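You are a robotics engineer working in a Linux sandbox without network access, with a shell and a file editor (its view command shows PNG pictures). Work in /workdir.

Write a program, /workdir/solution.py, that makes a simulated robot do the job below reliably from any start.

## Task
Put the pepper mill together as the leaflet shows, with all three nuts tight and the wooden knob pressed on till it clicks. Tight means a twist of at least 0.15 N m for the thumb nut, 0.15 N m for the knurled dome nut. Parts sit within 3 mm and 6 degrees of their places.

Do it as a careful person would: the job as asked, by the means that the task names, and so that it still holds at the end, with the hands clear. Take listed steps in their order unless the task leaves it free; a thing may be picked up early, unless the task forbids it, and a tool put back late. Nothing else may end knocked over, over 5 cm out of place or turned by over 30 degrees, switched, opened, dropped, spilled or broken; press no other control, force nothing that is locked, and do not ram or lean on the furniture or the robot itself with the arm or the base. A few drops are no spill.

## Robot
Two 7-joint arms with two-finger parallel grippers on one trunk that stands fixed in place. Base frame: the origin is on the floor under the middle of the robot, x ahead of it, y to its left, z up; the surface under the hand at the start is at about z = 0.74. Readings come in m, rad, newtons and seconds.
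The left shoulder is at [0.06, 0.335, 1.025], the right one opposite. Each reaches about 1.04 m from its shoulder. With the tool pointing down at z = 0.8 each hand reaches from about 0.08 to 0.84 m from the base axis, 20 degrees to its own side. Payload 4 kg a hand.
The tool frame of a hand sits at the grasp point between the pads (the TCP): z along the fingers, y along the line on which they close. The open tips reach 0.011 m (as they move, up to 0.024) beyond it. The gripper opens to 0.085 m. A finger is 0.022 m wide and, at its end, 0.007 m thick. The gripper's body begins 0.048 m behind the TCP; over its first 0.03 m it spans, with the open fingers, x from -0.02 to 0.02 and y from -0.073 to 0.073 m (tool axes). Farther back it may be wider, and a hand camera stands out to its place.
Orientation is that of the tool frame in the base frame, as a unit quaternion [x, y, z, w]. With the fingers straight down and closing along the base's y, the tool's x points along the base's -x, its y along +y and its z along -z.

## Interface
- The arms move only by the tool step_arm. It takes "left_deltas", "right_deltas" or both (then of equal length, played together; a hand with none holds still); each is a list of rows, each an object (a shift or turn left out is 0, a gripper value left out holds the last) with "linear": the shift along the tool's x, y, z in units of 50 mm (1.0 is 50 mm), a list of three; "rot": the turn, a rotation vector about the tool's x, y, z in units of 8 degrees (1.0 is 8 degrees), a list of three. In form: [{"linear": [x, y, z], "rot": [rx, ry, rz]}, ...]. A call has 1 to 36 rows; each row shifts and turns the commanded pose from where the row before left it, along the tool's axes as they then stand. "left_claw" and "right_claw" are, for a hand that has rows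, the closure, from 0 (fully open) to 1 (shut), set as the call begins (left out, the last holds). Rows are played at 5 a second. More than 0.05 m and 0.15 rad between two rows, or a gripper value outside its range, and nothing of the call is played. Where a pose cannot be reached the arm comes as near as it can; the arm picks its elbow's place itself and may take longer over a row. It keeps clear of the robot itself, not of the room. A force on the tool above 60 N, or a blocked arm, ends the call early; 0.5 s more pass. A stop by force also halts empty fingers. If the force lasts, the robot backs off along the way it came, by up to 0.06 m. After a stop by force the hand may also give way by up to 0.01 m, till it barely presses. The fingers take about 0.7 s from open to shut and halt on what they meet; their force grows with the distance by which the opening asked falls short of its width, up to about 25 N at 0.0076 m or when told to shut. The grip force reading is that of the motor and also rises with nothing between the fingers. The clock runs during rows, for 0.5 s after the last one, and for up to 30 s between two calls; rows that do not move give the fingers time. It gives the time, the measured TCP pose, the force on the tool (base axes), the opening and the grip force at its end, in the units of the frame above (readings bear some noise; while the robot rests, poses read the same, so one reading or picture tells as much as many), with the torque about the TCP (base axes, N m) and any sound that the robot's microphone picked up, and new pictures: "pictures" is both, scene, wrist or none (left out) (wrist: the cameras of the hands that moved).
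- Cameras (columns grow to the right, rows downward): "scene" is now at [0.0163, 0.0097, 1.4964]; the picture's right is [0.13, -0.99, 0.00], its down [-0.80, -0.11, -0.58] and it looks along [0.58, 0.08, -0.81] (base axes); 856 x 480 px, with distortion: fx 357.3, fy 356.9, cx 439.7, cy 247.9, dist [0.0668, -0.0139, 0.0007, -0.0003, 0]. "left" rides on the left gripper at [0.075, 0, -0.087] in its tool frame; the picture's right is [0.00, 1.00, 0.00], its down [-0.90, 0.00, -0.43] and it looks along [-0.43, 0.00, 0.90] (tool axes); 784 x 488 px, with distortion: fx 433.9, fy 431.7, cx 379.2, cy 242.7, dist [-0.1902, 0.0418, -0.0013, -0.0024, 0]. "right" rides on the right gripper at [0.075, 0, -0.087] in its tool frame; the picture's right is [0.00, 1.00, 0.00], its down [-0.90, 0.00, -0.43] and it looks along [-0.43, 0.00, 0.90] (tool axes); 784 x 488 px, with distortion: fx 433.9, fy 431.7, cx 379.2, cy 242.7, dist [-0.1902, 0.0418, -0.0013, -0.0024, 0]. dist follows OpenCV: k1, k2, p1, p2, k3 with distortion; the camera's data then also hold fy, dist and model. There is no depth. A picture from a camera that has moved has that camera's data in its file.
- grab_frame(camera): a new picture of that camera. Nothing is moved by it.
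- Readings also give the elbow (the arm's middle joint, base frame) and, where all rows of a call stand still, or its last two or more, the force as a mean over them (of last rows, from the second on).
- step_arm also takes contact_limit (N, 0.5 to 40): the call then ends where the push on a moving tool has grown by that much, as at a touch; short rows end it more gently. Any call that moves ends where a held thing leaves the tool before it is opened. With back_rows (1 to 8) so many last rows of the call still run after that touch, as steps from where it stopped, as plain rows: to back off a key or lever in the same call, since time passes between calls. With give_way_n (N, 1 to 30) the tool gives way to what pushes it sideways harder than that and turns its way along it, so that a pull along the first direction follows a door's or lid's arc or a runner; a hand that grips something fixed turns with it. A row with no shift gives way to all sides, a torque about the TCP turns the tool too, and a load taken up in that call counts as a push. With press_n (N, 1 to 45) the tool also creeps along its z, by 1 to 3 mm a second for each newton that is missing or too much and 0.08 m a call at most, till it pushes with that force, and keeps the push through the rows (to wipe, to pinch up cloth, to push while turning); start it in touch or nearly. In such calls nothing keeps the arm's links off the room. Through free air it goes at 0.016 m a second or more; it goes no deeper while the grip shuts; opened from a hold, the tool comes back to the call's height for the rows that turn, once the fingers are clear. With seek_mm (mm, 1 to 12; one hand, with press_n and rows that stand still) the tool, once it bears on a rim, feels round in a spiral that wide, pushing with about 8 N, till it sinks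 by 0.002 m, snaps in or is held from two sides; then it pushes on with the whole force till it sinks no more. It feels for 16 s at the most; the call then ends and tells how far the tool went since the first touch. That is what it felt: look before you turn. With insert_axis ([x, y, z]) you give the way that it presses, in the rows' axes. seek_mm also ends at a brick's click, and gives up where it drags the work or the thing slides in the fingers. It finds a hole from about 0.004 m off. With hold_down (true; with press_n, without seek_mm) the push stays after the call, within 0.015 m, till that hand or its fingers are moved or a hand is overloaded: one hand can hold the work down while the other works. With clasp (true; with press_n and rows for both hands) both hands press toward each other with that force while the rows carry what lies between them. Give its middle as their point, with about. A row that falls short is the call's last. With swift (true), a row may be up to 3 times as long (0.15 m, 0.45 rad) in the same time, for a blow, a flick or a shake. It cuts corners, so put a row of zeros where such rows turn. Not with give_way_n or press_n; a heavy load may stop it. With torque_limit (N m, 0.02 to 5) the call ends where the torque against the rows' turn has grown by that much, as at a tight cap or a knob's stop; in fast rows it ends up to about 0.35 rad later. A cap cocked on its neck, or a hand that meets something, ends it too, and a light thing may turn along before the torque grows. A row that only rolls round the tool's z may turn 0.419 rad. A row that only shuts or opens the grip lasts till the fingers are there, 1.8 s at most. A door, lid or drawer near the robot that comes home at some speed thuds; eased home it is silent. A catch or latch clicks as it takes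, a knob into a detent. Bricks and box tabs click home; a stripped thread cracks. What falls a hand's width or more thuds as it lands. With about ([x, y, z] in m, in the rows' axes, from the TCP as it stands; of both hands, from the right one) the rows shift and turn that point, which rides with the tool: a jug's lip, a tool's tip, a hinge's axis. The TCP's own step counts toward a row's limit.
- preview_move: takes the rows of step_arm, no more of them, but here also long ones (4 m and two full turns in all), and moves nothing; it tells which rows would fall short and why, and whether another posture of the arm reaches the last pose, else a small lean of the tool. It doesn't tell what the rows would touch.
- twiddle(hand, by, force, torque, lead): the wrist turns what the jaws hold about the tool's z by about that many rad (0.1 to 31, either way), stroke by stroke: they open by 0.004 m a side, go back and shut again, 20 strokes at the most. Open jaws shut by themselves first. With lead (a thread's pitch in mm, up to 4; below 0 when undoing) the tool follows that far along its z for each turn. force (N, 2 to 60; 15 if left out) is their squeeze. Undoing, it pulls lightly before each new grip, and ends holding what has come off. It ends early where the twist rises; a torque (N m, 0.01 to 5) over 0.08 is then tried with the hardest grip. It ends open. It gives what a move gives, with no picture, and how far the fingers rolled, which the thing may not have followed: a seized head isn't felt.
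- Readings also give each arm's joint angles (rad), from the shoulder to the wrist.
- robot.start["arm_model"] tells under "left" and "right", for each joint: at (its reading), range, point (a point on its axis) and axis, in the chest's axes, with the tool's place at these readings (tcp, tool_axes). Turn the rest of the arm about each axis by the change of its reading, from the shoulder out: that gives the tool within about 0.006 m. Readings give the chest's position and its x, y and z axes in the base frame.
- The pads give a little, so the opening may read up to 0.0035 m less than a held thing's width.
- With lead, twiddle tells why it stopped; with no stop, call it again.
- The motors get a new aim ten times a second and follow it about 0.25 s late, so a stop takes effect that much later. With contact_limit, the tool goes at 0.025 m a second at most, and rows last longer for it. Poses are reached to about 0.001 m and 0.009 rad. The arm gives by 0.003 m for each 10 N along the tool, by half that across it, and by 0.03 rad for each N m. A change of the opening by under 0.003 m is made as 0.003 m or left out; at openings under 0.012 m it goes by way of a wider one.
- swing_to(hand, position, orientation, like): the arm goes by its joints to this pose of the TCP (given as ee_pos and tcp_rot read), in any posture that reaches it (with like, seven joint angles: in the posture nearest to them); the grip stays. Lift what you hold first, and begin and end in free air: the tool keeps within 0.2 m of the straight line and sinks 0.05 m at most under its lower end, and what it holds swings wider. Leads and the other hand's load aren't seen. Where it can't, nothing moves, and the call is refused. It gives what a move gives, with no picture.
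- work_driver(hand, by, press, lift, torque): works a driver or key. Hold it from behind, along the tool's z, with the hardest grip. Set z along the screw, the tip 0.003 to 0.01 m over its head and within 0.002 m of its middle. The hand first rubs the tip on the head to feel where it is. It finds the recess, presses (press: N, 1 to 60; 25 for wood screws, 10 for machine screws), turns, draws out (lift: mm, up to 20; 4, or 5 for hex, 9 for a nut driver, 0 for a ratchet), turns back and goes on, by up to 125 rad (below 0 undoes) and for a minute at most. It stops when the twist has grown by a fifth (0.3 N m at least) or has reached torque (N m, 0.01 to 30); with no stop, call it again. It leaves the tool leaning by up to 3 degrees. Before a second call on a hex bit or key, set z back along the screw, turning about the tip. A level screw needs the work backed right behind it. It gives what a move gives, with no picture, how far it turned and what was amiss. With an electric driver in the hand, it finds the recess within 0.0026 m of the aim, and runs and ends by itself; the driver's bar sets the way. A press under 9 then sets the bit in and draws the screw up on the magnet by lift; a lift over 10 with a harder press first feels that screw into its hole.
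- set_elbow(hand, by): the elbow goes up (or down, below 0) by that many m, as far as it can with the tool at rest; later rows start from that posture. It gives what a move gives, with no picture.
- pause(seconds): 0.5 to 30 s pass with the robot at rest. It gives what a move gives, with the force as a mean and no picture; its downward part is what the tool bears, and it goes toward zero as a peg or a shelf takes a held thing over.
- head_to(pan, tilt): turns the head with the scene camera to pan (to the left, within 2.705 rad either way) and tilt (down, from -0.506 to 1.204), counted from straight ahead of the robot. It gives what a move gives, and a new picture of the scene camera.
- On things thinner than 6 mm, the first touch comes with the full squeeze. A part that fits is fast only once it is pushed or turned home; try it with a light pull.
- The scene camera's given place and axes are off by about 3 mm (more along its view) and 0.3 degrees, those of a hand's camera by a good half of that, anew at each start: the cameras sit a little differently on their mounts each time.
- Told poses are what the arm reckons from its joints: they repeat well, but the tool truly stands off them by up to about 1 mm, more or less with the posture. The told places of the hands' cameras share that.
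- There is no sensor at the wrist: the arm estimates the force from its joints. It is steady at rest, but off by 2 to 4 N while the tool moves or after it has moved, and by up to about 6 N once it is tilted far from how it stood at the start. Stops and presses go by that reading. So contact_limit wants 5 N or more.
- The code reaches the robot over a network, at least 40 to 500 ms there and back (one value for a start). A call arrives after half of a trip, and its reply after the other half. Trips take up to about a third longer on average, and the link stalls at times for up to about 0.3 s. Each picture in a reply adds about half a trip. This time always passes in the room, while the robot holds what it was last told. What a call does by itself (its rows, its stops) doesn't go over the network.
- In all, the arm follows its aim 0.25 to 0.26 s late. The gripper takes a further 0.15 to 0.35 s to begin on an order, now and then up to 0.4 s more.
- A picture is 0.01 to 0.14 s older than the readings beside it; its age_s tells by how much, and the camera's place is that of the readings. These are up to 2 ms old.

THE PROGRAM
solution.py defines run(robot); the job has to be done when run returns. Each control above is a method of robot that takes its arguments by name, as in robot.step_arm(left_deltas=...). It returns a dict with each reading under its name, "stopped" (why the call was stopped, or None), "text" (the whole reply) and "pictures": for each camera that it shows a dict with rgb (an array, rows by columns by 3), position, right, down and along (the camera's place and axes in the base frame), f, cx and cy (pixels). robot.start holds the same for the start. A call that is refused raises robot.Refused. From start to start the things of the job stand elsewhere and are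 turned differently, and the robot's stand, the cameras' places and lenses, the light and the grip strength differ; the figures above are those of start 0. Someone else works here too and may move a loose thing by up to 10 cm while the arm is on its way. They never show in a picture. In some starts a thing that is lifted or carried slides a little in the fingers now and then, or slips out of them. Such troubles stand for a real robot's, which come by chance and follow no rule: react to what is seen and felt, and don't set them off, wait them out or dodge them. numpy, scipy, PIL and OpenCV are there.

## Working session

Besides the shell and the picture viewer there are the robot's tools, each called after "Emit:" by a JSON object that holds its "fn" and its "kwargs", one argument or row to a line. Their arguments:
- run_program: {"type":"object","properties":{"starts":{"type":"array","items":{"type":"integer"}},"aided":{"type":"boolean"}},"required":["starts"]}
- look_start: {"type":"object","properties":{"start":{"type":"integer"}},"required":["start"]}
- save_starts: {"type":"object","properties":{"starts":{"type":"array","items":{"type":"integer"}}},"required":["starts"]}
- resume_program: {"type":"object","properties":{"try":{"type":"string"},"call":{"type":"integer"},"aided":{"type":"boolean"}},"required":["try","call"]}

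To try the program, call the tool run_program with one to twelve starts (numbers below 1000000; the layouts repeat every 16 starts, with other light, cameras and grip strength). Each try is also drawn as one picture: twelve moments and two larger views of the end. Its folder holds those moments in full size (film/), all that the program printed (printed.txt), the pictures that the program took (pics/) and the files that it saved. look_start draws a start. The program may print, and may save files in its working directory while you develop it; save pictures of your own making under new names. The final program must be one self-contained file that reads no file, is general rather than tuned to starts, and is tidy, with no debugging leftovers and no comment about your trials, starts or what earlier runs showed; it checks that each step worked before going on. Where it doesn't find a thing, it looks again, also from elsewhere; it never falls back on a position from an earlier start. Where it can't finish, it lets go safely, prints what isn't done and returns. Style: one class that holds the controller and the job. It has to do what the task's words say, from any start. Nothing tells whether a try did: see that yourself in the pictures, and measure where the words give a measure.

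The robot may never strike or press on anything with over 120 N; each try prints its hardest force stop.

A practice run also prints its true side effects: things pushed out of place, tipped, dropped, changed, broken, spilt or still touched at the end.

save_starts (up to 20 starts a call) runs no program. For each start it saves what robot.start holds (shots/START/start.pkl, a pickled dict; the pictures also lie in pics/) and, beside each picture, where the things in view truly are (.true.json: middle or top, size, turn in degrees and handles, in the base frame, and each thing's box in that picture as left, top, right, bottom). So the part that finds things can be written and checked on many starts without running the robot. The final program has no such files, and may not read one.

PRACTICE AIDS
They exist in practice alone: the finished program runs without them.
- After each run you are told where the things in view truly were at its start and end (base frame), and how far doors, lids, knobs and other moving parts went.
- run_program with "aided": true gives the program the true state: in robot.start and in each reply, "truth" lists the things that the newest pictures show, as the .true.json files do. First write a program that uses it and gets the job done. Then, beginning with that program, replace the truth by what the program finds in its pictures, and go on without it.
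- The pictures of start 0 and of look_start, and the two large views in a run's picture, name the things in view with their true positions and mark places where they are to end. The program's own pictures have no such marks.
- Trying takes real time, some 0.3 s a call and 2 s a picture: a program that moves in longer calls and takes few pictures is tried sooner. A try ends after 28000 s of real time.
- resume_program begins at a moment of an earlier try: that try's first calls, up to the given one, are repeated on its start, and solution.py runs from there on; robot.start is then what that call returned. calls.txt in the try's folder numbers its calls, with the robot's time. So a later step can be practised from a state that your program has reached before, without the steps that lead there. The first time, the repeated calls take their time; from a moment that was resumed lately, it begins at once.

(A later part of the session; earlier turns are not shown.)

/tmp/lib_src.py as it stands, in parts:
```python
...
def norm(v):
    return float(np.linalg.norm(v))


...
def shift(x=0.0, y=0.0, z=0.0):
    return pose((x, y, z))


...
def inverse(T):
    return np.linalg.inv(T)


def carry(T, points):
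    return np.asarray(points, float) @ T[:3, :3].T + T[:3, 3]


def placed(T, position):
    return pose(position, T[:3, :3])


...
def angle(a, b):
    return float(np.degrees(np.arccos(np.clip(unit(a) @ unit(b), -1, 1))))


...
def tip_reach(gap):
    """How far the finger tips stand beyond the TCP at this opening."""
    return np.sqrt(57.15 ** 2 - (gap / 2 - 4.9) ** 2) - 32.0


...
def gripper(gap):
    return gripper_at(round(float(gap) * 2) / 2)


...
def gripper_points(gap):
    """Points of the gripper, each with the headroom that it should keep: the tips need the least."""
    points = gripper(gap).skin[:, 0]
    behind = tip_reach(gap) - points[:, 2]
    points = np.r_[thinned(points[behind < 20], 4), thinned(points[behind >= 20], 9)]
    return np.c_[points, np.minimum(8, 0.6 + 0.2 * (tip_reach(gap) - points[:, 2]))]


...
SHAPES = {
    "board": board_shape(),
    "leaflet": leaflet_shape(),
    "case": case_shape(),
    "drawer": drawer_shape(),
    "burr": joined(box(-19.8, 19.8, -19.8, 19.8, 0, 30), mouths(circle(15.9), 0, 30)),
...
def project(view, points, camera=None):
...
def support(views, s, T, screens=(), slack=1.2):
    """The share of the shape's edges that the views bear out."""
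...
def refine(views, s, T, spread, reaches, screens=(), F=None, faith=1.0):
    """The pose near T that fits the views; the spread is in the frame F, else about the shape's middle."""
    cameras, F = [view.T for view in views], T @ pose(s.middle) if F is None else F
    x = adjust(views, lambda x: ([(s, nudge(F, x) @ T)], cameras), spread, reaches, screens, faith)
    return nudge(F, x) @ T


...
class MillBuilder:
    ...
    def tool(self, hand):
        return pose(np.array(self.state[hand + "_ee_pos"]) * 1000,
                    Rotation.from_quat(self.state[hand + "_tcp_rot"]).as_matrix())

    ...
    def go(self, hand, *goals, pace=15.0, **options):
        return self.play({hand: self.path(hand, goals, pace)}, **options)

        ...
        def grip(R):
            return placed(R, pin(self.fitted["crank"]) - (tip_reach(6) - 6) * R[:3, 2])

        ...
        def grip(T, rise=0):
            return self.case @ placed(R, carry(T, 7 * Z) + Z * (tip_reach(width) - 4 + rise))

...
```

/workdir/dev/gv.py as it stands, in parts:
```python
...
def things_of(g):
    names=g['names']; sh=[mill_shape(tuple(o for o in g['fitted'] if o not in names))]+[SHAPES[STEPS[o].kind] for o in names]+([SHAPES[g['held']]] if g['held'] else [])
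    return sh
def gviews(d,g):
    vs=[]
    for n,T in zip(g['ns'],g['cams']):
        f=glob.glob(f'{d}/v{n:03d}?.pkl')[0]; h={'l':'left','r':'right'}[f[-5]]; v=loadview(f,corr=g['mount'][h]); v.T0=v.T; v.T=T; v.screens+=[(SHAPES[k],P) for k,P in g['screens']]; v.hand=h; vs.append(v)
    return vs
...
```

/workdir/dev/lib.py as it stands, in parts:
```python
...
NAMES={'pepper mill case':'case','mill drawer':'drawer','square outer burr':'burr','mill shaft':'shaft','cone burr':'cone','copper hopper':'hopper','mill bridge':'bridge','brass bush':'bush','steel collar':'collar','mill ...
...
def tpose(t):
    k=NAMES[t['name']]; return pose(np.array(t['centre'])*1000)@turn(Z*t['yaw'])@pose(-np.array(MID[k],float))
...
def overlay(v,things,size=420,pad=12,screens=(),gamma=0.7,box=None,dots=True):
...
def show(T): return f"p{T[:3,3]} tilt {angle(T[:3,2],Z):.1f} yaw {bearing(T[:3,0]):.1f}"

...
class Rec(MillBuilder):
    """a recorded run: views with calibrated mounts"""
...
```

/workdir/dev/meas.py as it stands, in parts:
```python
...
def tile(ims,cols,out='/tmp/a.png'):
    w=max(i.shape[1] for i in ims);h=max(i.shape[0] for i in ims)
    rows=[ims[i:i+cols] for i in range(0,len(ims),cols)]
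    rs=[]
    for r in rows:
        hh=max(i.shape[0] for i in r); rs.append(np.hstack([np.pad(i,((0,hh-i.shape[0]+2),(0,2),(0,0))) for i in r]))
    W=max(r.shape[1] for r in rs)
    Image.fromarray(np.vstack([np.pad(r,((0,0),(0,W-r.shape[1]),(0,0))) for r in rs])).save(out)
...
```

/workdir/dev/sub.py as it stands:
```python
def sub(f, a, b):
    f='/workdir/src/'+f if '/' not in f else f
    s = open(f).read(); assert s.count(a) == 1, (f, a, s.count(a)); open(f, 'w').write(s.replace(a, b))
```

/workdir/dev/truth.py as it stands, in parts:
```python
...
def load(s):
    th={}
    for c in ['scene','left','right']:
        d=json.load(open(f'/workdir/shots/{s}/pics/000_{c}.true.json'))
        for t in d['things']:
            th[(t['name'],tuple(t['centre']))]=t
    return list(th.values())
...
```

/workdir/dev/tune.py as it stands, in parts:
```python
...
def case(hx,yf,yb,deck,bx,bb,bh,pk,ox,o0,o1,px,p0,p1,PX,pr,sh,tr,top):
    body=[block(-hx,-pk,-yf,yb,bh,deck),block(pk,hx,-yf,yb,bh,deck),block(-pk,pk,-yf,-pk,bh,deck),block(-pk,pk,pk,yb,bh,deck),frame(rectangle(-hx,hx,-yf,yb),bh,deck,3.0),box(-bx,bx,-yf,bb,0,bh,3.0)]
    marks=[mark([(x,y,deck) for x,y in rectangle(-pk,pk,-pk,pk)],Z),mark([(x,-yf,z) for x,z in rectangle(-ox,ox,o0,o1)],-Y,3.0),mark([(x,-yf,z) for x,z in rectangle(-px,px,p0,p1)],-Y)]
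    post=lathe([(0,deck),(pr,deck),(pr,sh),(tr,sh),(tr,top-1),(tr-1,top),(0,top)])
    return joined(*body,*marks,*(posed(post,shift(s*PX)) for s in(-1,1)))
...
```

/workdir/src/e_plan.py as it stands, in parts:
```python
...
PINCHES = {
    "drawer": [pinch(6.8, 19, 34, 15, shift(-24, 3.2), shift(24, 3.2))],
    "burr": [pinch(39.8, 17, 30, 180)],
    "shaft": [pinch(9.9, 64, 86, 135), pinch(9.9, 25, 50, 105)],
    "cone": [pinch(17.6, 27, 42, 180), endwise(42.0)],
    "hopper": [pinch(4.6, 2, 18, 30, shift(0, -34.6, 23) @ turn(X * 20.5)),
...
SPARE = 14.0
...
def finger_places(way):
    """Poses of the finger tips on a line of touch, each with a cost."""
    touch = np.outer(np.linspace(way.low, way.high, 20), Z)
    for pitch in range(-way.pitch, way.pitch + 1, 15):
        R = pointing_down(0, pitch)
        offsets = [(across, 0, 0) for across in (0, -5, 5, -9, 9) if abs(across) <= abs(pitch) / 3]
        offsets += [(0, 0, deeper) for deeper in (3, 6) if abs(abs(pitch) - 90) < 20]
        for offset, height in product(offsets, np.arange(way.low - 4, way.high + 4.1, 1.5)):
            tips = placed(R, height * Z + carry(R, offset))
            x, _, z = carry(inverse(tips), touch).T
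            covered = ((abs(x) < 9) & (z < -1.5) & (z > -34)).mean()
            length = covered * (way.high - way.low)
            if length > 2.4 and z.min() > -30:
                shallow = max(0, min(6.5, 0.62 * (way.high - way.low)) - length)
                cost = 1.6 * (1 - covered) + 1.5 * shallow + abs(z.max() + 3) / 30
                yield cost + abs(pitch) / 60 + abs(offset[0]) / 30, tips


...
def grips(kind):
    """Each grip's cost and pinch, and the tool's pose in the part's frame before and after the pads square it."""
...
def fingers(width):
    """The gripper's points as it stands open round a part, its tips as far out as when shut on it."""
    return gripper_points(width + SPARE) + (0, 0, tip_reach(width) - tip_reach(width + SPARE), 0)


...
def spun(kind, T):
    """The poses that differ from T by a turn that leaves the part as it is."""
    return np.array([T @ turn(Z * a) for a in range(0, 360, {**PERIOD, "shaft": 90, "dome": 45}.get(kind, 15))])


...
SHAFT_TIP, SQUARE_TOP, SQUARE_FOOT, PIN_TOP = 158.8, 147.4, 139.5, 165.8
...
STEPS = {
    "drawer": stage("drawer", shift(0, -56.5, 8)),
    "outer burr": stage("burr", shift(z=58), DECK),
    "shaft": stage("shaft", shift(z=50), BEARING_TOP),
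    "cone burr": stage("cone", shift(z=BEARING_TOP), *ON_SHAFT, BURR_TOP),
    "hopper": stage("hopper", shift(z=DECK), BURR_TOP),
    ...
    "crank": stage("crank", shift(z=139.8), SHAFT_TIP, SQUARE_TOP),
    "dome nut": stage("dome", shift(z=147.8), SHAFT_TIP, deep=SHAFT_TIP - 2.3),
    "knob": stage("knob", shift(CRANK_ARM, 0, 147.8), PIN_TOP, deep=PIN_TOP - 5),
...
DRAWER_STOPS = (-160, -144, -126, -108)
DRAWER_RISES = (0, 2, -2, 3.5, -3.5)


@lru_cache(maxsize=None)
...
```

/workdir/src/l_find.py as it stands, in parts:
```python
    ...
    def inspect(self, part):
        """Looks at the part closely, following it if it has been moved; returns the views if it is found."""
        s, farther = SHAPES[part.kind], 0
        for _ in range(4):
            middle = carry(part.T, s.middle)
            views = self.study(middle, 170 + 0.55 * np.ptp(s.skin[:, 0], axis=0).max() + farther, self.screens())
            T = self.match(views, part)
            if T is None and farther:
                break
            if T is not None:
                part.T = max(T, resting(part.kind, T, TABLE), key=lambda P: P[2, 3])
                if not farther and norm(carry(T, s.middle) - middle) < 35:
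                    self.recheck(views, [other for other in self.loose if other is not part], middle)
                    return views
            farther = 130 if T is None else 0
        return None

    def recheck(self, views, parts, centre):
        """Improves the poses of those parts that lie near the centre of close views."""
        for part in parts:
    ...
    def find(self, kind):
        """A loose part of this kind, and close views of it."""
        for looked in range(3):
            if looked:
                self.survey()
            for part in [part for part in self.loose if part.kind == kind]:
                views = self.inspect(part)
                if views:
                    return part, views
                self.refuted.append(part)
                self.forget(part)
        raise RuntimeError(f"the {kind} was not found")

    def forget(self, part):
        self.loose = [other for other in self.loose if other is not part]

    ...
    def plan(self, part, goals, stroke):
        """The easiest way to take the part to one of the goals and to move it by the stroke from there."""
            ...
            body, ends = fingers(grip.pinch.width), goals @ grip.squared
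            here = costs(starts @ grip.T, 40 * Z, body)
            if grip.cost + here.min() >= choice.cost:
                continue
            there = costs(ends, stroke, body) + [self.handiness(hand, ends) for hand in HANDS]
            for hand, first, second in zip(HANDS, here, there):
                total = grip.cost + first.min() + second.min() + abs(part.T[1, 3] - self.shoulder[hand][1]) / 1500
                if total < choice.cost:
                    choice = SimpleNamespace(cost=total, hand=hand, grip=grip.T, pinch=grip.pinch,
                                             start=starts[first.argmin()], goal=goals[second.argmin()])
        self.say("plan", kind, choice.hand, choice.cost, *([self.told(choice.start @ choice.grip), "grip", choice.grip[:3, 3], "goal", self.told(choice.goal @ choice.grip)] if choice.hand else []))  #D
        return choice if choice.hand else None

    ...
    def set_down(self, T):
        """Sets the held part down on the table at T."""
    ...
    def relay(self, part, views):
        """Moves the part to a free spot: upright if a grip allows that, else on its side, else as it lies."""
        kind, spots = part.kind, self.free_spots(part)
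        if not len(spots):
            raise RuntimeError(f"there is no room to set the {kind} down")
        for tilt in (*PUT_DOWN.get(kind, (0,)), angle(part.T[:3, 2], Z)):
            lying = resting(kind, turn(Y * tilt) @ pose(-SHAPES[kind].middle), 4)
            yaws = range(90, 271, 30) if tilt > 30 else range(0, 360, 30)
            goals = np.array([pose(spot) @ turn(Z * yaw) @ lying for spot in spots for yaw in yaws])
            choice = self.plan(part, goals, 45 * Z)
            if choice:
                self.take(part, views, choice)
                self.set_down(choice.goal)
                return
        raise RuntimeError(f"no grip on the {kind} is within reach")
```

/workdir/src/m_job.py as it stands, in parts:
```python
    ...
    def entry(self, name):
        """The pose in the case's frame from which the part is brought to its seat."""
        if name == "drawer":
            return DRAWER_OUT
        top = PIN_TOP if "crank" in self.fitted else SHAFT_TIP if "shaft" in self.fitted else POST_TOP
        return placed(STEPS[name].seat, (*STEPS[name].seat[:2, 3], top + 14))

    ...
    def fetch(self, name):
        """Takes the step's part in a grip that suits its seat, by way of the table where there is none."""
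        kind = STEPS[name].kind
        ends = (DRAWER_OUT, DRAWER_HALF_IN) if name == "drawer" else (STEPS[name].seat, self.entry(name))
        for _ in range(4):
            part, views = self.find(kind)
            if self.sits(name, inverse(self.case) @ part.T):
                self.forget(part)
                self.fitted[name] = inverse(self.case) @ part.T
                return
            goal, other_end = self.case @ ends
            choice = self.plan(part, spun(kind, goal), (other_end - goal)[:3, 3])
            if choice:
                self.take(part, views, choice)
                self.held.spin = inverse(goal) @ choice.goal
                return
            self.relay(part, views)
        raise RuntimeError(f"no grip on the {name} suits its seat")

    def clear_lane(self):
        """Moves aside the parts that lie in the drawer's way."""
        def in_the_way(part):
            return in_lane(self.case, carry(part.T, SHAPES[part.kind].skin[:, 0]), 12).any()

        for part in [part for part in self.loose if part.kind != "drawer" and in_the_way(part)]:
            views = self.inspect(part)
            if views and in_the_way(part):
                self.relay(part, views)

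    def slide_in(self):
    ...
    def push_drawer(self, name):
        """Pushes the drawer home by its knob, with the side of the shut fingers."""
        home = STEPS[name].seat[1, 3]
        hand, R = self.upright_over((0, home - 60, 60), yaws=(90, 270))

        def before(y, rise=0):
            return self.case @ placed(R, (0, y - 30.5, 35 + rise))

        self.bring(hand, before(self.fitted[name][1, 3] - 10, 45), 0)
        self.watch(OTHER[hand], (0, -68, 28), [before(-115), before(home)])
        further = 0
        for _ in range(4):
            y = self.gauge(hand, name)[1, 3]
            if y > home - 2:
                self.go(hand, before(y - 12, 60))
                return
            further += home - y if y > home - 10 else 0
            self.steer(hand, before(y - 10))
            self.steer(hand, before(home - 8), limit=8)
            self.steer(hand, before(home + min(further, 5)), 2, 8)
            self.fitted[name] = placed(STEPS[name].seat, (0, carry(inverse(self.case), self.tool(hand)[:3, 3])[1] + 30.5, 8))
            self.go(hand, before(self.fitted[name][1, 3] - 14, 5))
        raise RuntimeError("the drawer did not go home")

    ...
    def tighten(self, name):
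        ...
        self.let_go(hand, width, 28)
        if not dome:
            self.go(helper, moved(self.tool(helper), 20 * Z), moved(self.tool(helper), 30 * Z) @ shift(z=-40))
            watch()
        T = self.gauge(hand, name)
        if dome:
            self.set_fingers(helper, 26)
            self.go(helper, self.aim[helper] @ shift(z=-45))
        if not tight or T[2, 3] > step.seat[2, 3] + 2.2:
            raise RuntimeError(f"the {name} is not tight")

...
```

```bash
cd /workdir && cat > /tmp/t.py <<'E'
from gv import *
import re
np.set_printoptions(precision=2)
ys=np.arange(-62,-52.9,1.0); print(ys)
for s in (32,33,34,35,36,37,40,41,42,44,46,47):
    d=f'/workdir/runs/016_start{s}'
    gs=[pickle.load(open(f,'rb')) for f in sorted(glob.glob(d+'/g*.pkl'))[:24]]; g=[g for g in gs if g['name']=='drawer'][-1]
    vs=gviews(d,g); sh=things_of(g); C=g['poses'][0]; D=inverse(C)@g['poses'][1]
    tr=[t for v in vs for t in v.truth]; Ct=[tpose(t) for t in tr if NAMES.get(t['name'])=='case'][0]; Dt=[tpose(t) for t in tr if NAMES.get(t['name'])=='drawer'][0]
    fits=[refine(vs,sh[1],C@shift(0,y,8.5),(1,3,0.3,0.2,0.2,1),(3,2,1.5),[(sh[0],C)],C@shift(0,y,8)) for y in (-60,-57,-54)]
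    print(s,'true %.1f'%(inverse(Ct)@Dt)[1,3],'gauge %.1f z %.1f'%(D[1,3],D[2,3]),[ (round((inverse(C)@T)[1,3],1),round(float(support(vs,sh[1],T,[(sh[0],C)])),2)) for T in fits])
    if s in(44,47): 
        ims=globals().setdefault('ims',[])
        for v in vs:
            p=carry(C,(0,-60,25)); q=project(v,p); k=58*v.focal[0]/norm(p-v.T[:3,3]); ims.append(overlay(v,list(zip(sh,g['poses'])),700,box=(*(q-k*np.array([1,.6])),*(q+k*np.array([1,.6])))))
tile(ims,2)
E
dev/py /tmp/t.py | sed 's/np.float64//g'
```

```text
[-62. -61. -60. -59. -58. -57. -56. -55. -54. -53.]
32 true -57.7 gauge -56.5 z 8.9 [((-60.4), 0.4), ((-56.0), 0.57), ((-54.4), 0.42)]
33 true -56.1 gauge -54.2 z 8.3 [((-59.7), 0.58), ((-57.4), 0.58), ((-53.7), 0.43)]
34 true -57.5 gauge -56.6 z 8.7 [((-61.0), 0.52), ((-56.5), 0.59), ((-54.2), 0.29)]
35 true -58.9 gauge -56.6 z 8.5 [((-61.5), 0.47), ((-56.6), 0.92), ((-53.1), 0.34)]
36 true -56.5 gauge -58.0 z 11.8 [((-60.3), 0.27), ((-55.2), 0.63), ((-55.1), 0.62)]
37 true -56.9 gauge -56.2 z 9.2 [((-60.6), 0.44), ((-55.5), 0.6), ((-55.3), 0.62)]
40 true -55.5 gauge -57.1 z 10.6 [((-58.9), 0.33), ((-56.9), 0.37), ((-53.9), 0.47)]
41 true -57.5 gauge -55.9 z 9.7 [((-60.6), 0.43), ((-55.4), 0.53), ((-53.2), 0.43)]
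42 true -56.5 gauge -56.6 z 9.6 [((-61.3), 0.4), ((-55.8), 0.47), ((-55.6), 0.45)]
44 true -59.5 gauge -56.6 z 8.5 [((-60.7), 0.2), ((-56.5), 0.43), ((-56.0), 0.44)]
46 true -56.5 gauge -56.7 z 10.0 [((-60.5), 0.38), ((-56.2), 0.45), ((-53.7), 0.37)]
47 true -56.5 gauge -56.1 z 9.0 [((-60.2), 0.51), ((-57.0), 0.2), ((-53.9), 0.21)]
```

View /tmp/a.png

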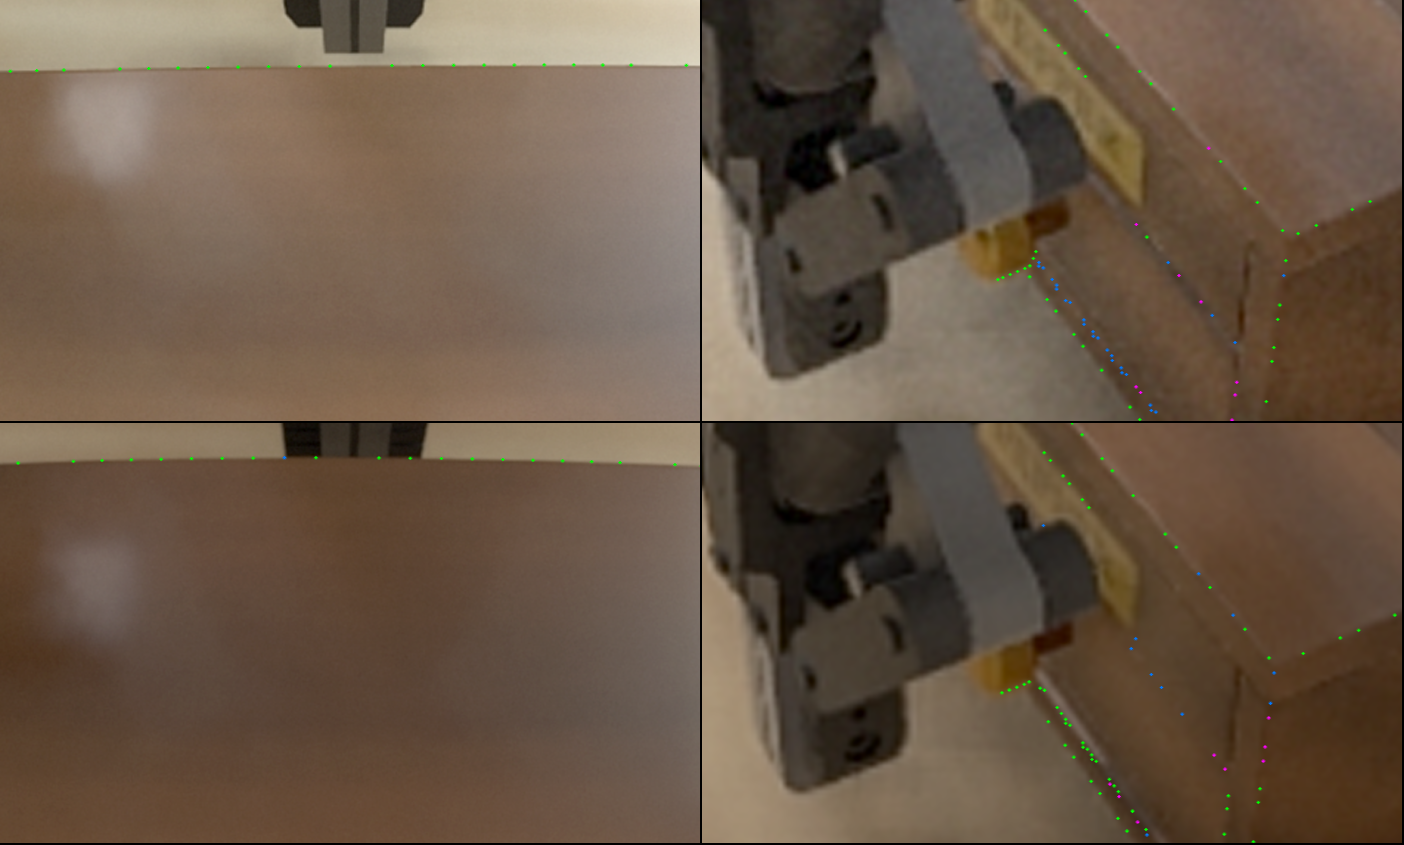

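```bash
cd /workdir && rm -rf /tmp/src_016 && cp -r src /tmp/src_016 && cat > /tmp/e.py <<'E'
from sub import sub
sub('e_plan.py','''    """The gripper's points as it stands open round a part, its tips as far out as when shut on it."""
    return gripper_points(width + SPARE) + (0, 0, tip_reach(width) - tip_reach(width + SPARE), 0)
''','''    """The gripper's points as it stands open round a part, and those of its tips when they are shut on it."""
    apart, shut = gripper_points(width + SPARE), gripper_points(width)
    return np.r_[apart + (0, 0, tip_reach(width) - tip_reach(width + SPARE), 0), shut[shut[:, 3] < 3]]
''')
sub('e_plan.py','shift(z=147.8), SHAFT_TIP, deep','shift(z=148.4), SHAFT_TIP, deep')
sub('e_plan.py','shift(0, -56.5, 8)','shift(0, -56.7, 8)')
sub('m_job.py','T[2, 3] > step.seat[2, 3] + 2.2','T[2, 3] > step.seat[2, 3] + 3')
sub('m_job.py','''        def before(y, rise=0):
            return self.case @ placed(R, (0, y - 30.5, 35 + rise))
''','''        def before(y, rise=0):
            return self.case @ placed(R, (0, y - PUSH_OFFSET, 35 + rise))
''')
sub('m_job.py','''            if y > home - 2:
                self.go(hand, before(y - 12, 60))
                return
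            further += home - y if y > home - 10 else 0
''','''            if y > home - 1.5:
                return
            further += 0.7 * (home - y) if y > home - 10 else 0
''')
sub('m_job.py','''            self.fitted[name] = placed(STEPS[name].seat, (0, carry(inverse(self.case), self.tool(hand)[:3, 3])[1] + 30.5, 8))
            self.go(hand, before(self.fitted[name][1, 3] - 14, 5))
''','''            y = (inverse(self.case) @ self.tool(hand))[1, 3] + PUSH_OFFSET
            self.fitted[name] = placed(STEPS[name].seat, (0, y, 8))
            self.go(hand, before(y - 10), before(y - 60, 35))
''')
sub('m_job.py','''[before(-115), before(home)])''','''[before(-115), before(home), before(home - 60, 35)])''')
sub('e_plan.py','''DRAWER_RISES = (0, 2, -2, 3.5, -3.5)
''','''DRAWER_RISES = (0, 2, -2, 3.5, -3.5)
PUSH_OFFSET = 29.7  # from the drawer's front to the TCP, when the side of the fingers touches its knob
''')
sub('m_job.py','''            self.relay(part, views)
        raise RuntimeError(f"no grip on the {name} suits its seat")
''','''            if not self.relay(part, views):
                self.make_room(part)
        raise RuntimeError(f"no grip on the {name} suits its seat")
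''')
sub('m_job.py','''            if views and in_the_way(part):
                self.relay(part, views)
''','''            if views and in_the_way(part) and not self.relay(part, views):
                raise RuntimeError(f"the {part.kind} lies in the drawer's way")
''')
sub('l_find.py','''            farther = 130 if T is None else 0
        return None
''','''            farther = 130 if T is None else 0
        self.refuted.append(part)
        self.forget(part)
        return None
''')
sub('l_find.py','''                    return part, views
                self.refuted.append(part)
                self.forget(part)
''','''                    return part, views
''')
sub('l_find.py','''        """Looks at the part closely, following it if it has been moved; returns the views if it is found."""''',
'''        """Looks at the part closely, following it if it has been moved; returns the views, or forgets the part."""''')
sub('l_find.py','''        """Moves the part to a free spot: upright if a grip allows that, else on its side, else as it lies."""''',
'''        """Moves the part to a free spot, upright if a grip allows that; False if there is no grip on it."""''')
sub('l_find.py','''                self.set_down(choice.goal)
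                return
        raise RuntimeError(f"no grip on the {kind} is within reach")
''','''                self.set_down(choice.goal)
                return True
        return False

    def make_room(self, part):
        """Moves away the nearest of the loose parts that crowd this one, if it is truly there."""
        def distance(other):
            first, second = (carry(each.T, SHAPES[each.kind].skin[::25, 0]) for each in (part, other))
            return np.linalg.norm(first[:, None] - second, axis=2).min()

        for other in sorted((other for other in self.loose if other is not part and distance(other) < 60), key=distance):
            views = self.inspect(other)
            if not views or self.relay(other, views):
                return
        raise RuntimeError(f"no grip on the {part.kind} is within reach")
''')
E
dev/py /tmp/e.py && cat > /tmp/t.py <<'E'
from lib import *
for run,ckn in (('016_start36',345),('016_start40',None),('016_start42',None),('016_start46',None),('016_start32',None)):
    r=Rec(run); r.state={}
    for f in sorted(glob.glob(r.d+'/ck_*.pkl')):
        ck=pickle.load(open(f,'rb'))
        if len(ck['finished'])==8: break
    vars(r).update(ck); r.say=lambda *a: print(*a); r.told=lambda T: f"{T[:3,3]} lean {angle(T[:3,2],-Z):.0f}"
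    p=[p for p in r.loose if p.kind=='bush'][0]; t=time.time()
    goal,other=r.case@(STEPS['bush'].seat,r.entry('bush')); c=r.plan(p,spun('bush',goal),(other-goal)[:3,3]); print(run,show(p.T),round(time.time()-t,1))
    if c: print('  lowest tip in case frame',carry(inverse(r.case)@c.goal@c.grip,gripper(22.8).skin[:,0])[:,2].min())
E
dev/py /tmp/t.py
```

```text
plan bush right 2.8947698699796 [ 742.72 -222.15  771.97] lean 0 grip [ 0.    0.   33.48] goal [569.77  65.09 888.73] lean 0
016_start36 p[ 742.72 -222.15  738.49] tilt 0.0 yaw 0.0 1.3
  lowest tip in case frame 123.71153709572562
plan bush right 4.469950352820691 [ 550.47 -269.74  776.39] lean 30 grip [-4.6   0.   36.16] goal [665.11  55.54 891.21] lean 30
016_start40 p[ 546.04 -268.55  740.23] tilt 0.0 yaw 0.0 2.1
  lowest tip in case frame 124.20999141798418
plan bush right 5.300919888766203 [ 667.64 -267.93  782.26] lean 15 grip [-1.58  0.   35.43] goal [580.27 115.84 890.61] lean 15
016_start42 p[ 667.23 -269.46  746.83] tilt 0.0 yaw 0.0 2.6
  lowest tip in case frame 123.65822970810652Traceback (most recent call last):
  File "/tmp/t.py", line 8, in <module>
    p=[p for p in r.loose if p.kind=='bush'][0]; t=time.time()
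      ~~~~~~~~~~~~~~~~~~~~~~~~~~~~~~~~~~~~~~^^^
IndexError: list index out of range
```

```bash
cd /workdir && grep -h "# plan" runs/016_*/log.txt | awk '{c[$3]=c[$3]" "$5} END{for(k in c) print k":"c[k]}' | cut -c1-260; grep -h "# plan" runs/016_*/log.txt | awk '$5>3.3 && $5<19' | cut -c1-170
```

```text
burr: 0.70 1.15 0.77 0.73 2.11 0.84 2.05 1.36 1.06 0.80 0.68 0.65
nut: 1.57 0.33 0.30 1.08 0.81 0.17 0.26 0.31 1.22 0.47 0.25 2.05 0.42 1.89 2.03 1.67 1.07 0.85 1.23 2.24 1.10 0.17 2.44 1.24 0.52 0.30 1.31 0.39
hopper: 0.99 1.59 1.65 1.38 1.78 1.67 1.63 1.36 1.42 1.58 1.46 1.49 1.73
shaft: 0.06 0.37 0.09 0.06 0.02 0.47 0.83 0.20 0.04 0.09 0.03 0.05
bush: 1.93 1.24 1.03 1.10 1.09 2.03 2.02 2.03 1.05 2.66 2.64 2.63 1.24 1.73 1.77 1.70 1.09 3.47 3.51 3.63 1.53
knob: 0.95 0.12 0.14 0.35 0.78 2.52 2.36 0.71
crank: 2.54 4.84 1.01 1.00 2.24 20.00 20.00 20.00 20.00 20.00 20.00 20.00 20.00 20.00 20.00 20.00 20.00 20.00 20.00 20.00 20.00 20.00 20.00 20.00 20.00 20.00 20.00 20.00 20.00 0.97 2.56
bridge: 2.83 2.82 0.84 0.84 0.88 1.07 2.16 4.55 0.93 1.88 5.24 0.84 1.58 2.11
cone: 1.43 1.66 1.36 1.47 1.48 1.72 1.70 1.45 4.56 1.41 1.55 1.60 1.67 1.46
drawer: 0.29 0.29 0.43 0.14 0.10 0.09 0.55 0.04 0.10 0.16 1.52 0.46 0.11
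dome: 1.08 1.54 1.18 1.01 6.00 3.85 3.24
collar: 2.30 4.46 0.82 1.84 0.80 4.45 1.91 5.06
   # plan collar right 4.46 [ 575.6 -351.2  773.2] lean 0 yaw 180 grip [ 0.   0.  27.4] goal [563.1 -27.9 899. ] lean 0 yaw 114
   # plan crank right 4.84 [ 635.1 -310.3  781.4] lean 0 yaw 90 grip [ 4.   0.  28.3] goal [564.8 -31.3 907.7] lean 0 yaw 114
   # plan dome right 6.00 [ 650.1 -109.1  768.9] lean 15 yaw 111 grip [-6.4  0.  28.3] goal [591.8  16.2 916.6] lean 15 yaw 100
   # plan bridge right 4.55 [ 782.  -252.2  780. ] lean 31 yaw 87 grip [-4.4  4.3 23.1] goal [661.2  56.4 878. ] lean 32 yaw 87
   # plan cone right 4.56 [463.4 178.  770. ] lean 21 yaw 140 grip [-21.3   0.   42.2] goal [573.7   2.8 846.2] lean 75 yaw 88
   # plan collar right 4.45 [ 617.7 -304.2  773.1] lean 0 yaw 180 grip [ 0.   0.  27.4] goal [574.5  21.7 899. ] lean 0 yaw 87
   # plan bridge right 5.24 [ 684.6 -304.1  774.7] lean 0 yaw 90 grip [ 0.   0.  28.2] goal [523.6  37.  882.9] lean 0 yaw 90
   # plan dome right 3.85 [ 670.6 -162.   770.8] lean 36 yaw 92 grip [-6.4  0.  28.3] goal [524.6  31.1 916.6] lean 15 yaw 90
   # plan bush right 3.47 [556.8 -75.2 772.3] lean 21 yaw 95 grip [-17.5   0.   23.2] goal [522.5  94.5 877.9] lean 45 yaw 98
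   # plan bush right 3.51 [561.2 -74.8 772.8] lean 22 yaw 107 grip [-17.5   0.   24.7] goal [515.3  85.6 879.8] lean 45 yaw 97
   # plan bush right 3.63 [559.4 -76.5 772.3] lean 22 yaw 96 grip [-17.5   0.   23.2] goal [512.1  76.6 878.3] lean 45 yaw 96
   # plan collar right 5.06 [ 626.7 -250.1  773.4] lean 0 yaw -180 grip [ 0.   0.  27.4] goal [582.5  66.7 899.3] lean 0 yaw 88
```

```bash
cd /workdir && cat > /tmp/e.py <<'E'
from sub import sub
sub('e_plan.py','np.arange(way.low - 4, way.high + 4.1, 1.5)','np.linspace(way.low - 4, way.high + 4, 23)')
sub('e_plan.py','if abs(across) <= abs(pitch) / 3]','if abs(across) <= abs(pitch) / 3]')
sub('l_find.py','''choice = SimpleNamespace(cost=total, hand=hand, grip=grip.T, pinch=grip.pinch,''','''choice = SimpleNamespace(cost=total, hand=hand, grip=grip.T, pinch=grip.pinch, own=grip.cost,''')
E
dev/py /tmp/e.py && cat > /tmp/t.py <<'E'
from lib import *
print({k:len(grips(k)) for k in PINCHES})
for run in ('016_start36','016_start40','016_start42','016_start46','016_start32'):
    r=Rec(run); r.state={}
    for f in sorted(glob.glob(r.d+'/ck_*.pkl')):
        ck=pickle.load(open(f,'rb'))
        if len(ck['finished'])==8: break
    vars(r).update(ck); r.say=lambda *a: print(*a); r.told=lambda T: f"{T[:3,3]} lean {angle(T[:3,2],-Z):.0f}"
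    ps=[p for p in r.loose if p.kind=='bush']; t=time.time()
    if not ps: print(run,'no bush',[(p.kind,p.T[:3,3]) for p in r.loose]); continue
    p=ps[0]
    goal,other=r.case@(STEPS['bush'].seat,r.entry('bush')); c=r.plan(p,spun('bush',goal),(other-goal)[:3,3]); print(run,show(p.T),round(time.time()-t,1))
    if c: print('  own',c.own,'lowest tip in case frame',carry(inverse(r.case)@c.goal@c.grip,gripper(22.8).skin[:,0])[:,2].min())
E
dev/py /tmp/t.py
```

```text
{'drawer': 2100, 'burr': 1333, 'shaft': 2119, 'cone': 1915, 'hopper': 1838, 'bridge': 1245, 'nut': 1743, 'bush': 1628, 'collar': 295, 'crank': 2490, 'dome': 1767, 'knob': 1717}
plan bush right 2.894314749875465 [ 742.72 -222.15  771.94] lean 0 grip [ 0.    0.   33.45] goal [569.77  65.09 888.7 ] lean 0
016_start36 p[ 742.72 -222.15  738.49] tilt 0.0 yaw 0.0 2.3
  own 0.5157575757575757 lowest tip in case frame 123.68426436845292
plan bush right 3.402610415374003 [ 550.47 -269.74  775.61] lean 30 grip [-4.6   0.   35.38] goal [665.11  55.54 890.43] lean 30
016_start40 p[ 546.04 -268.55  740.23] tilt 0.0 yaw 0.0 3.4
  own 1.4951658800324592 lowest tip in case frame 123.428173236166
plan bush right 4.505904331283891 [ 664.93 -273.44  782.21] lean 30 grip [-4.6   0.   35.38] goal [581.76 113.23 890.56] lean 30
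016_start42 p[ 667.23 -269.46  746.83] tilt 0.0 yaw 0.0 3.6
  own 1.4951658800324592 lowest tip in case frame 123.428173236166
016_start46 no bush [('knob', array([ 470.73, -252.02,  748.25])), ('crank', array([ 619.84, -164.92,  755.16])), ('collar', array([ 562.37, -213.21,  747.42])), ('dome', array([497.28, -38.98, 739.29]))]
plan bush right 3.1358466230414757 [538.37 -21.4  774.86] lean 15 grip [-1.58  0.   35.39] goal [555.67  89.67 889.92] lean 15
016_start32 p[537.58 -20.03 739.47] tilt 0.0 yaw 0.0 3.7
  own 1.4718909025692244 lowest tip in case frame 123.62186607174289
```

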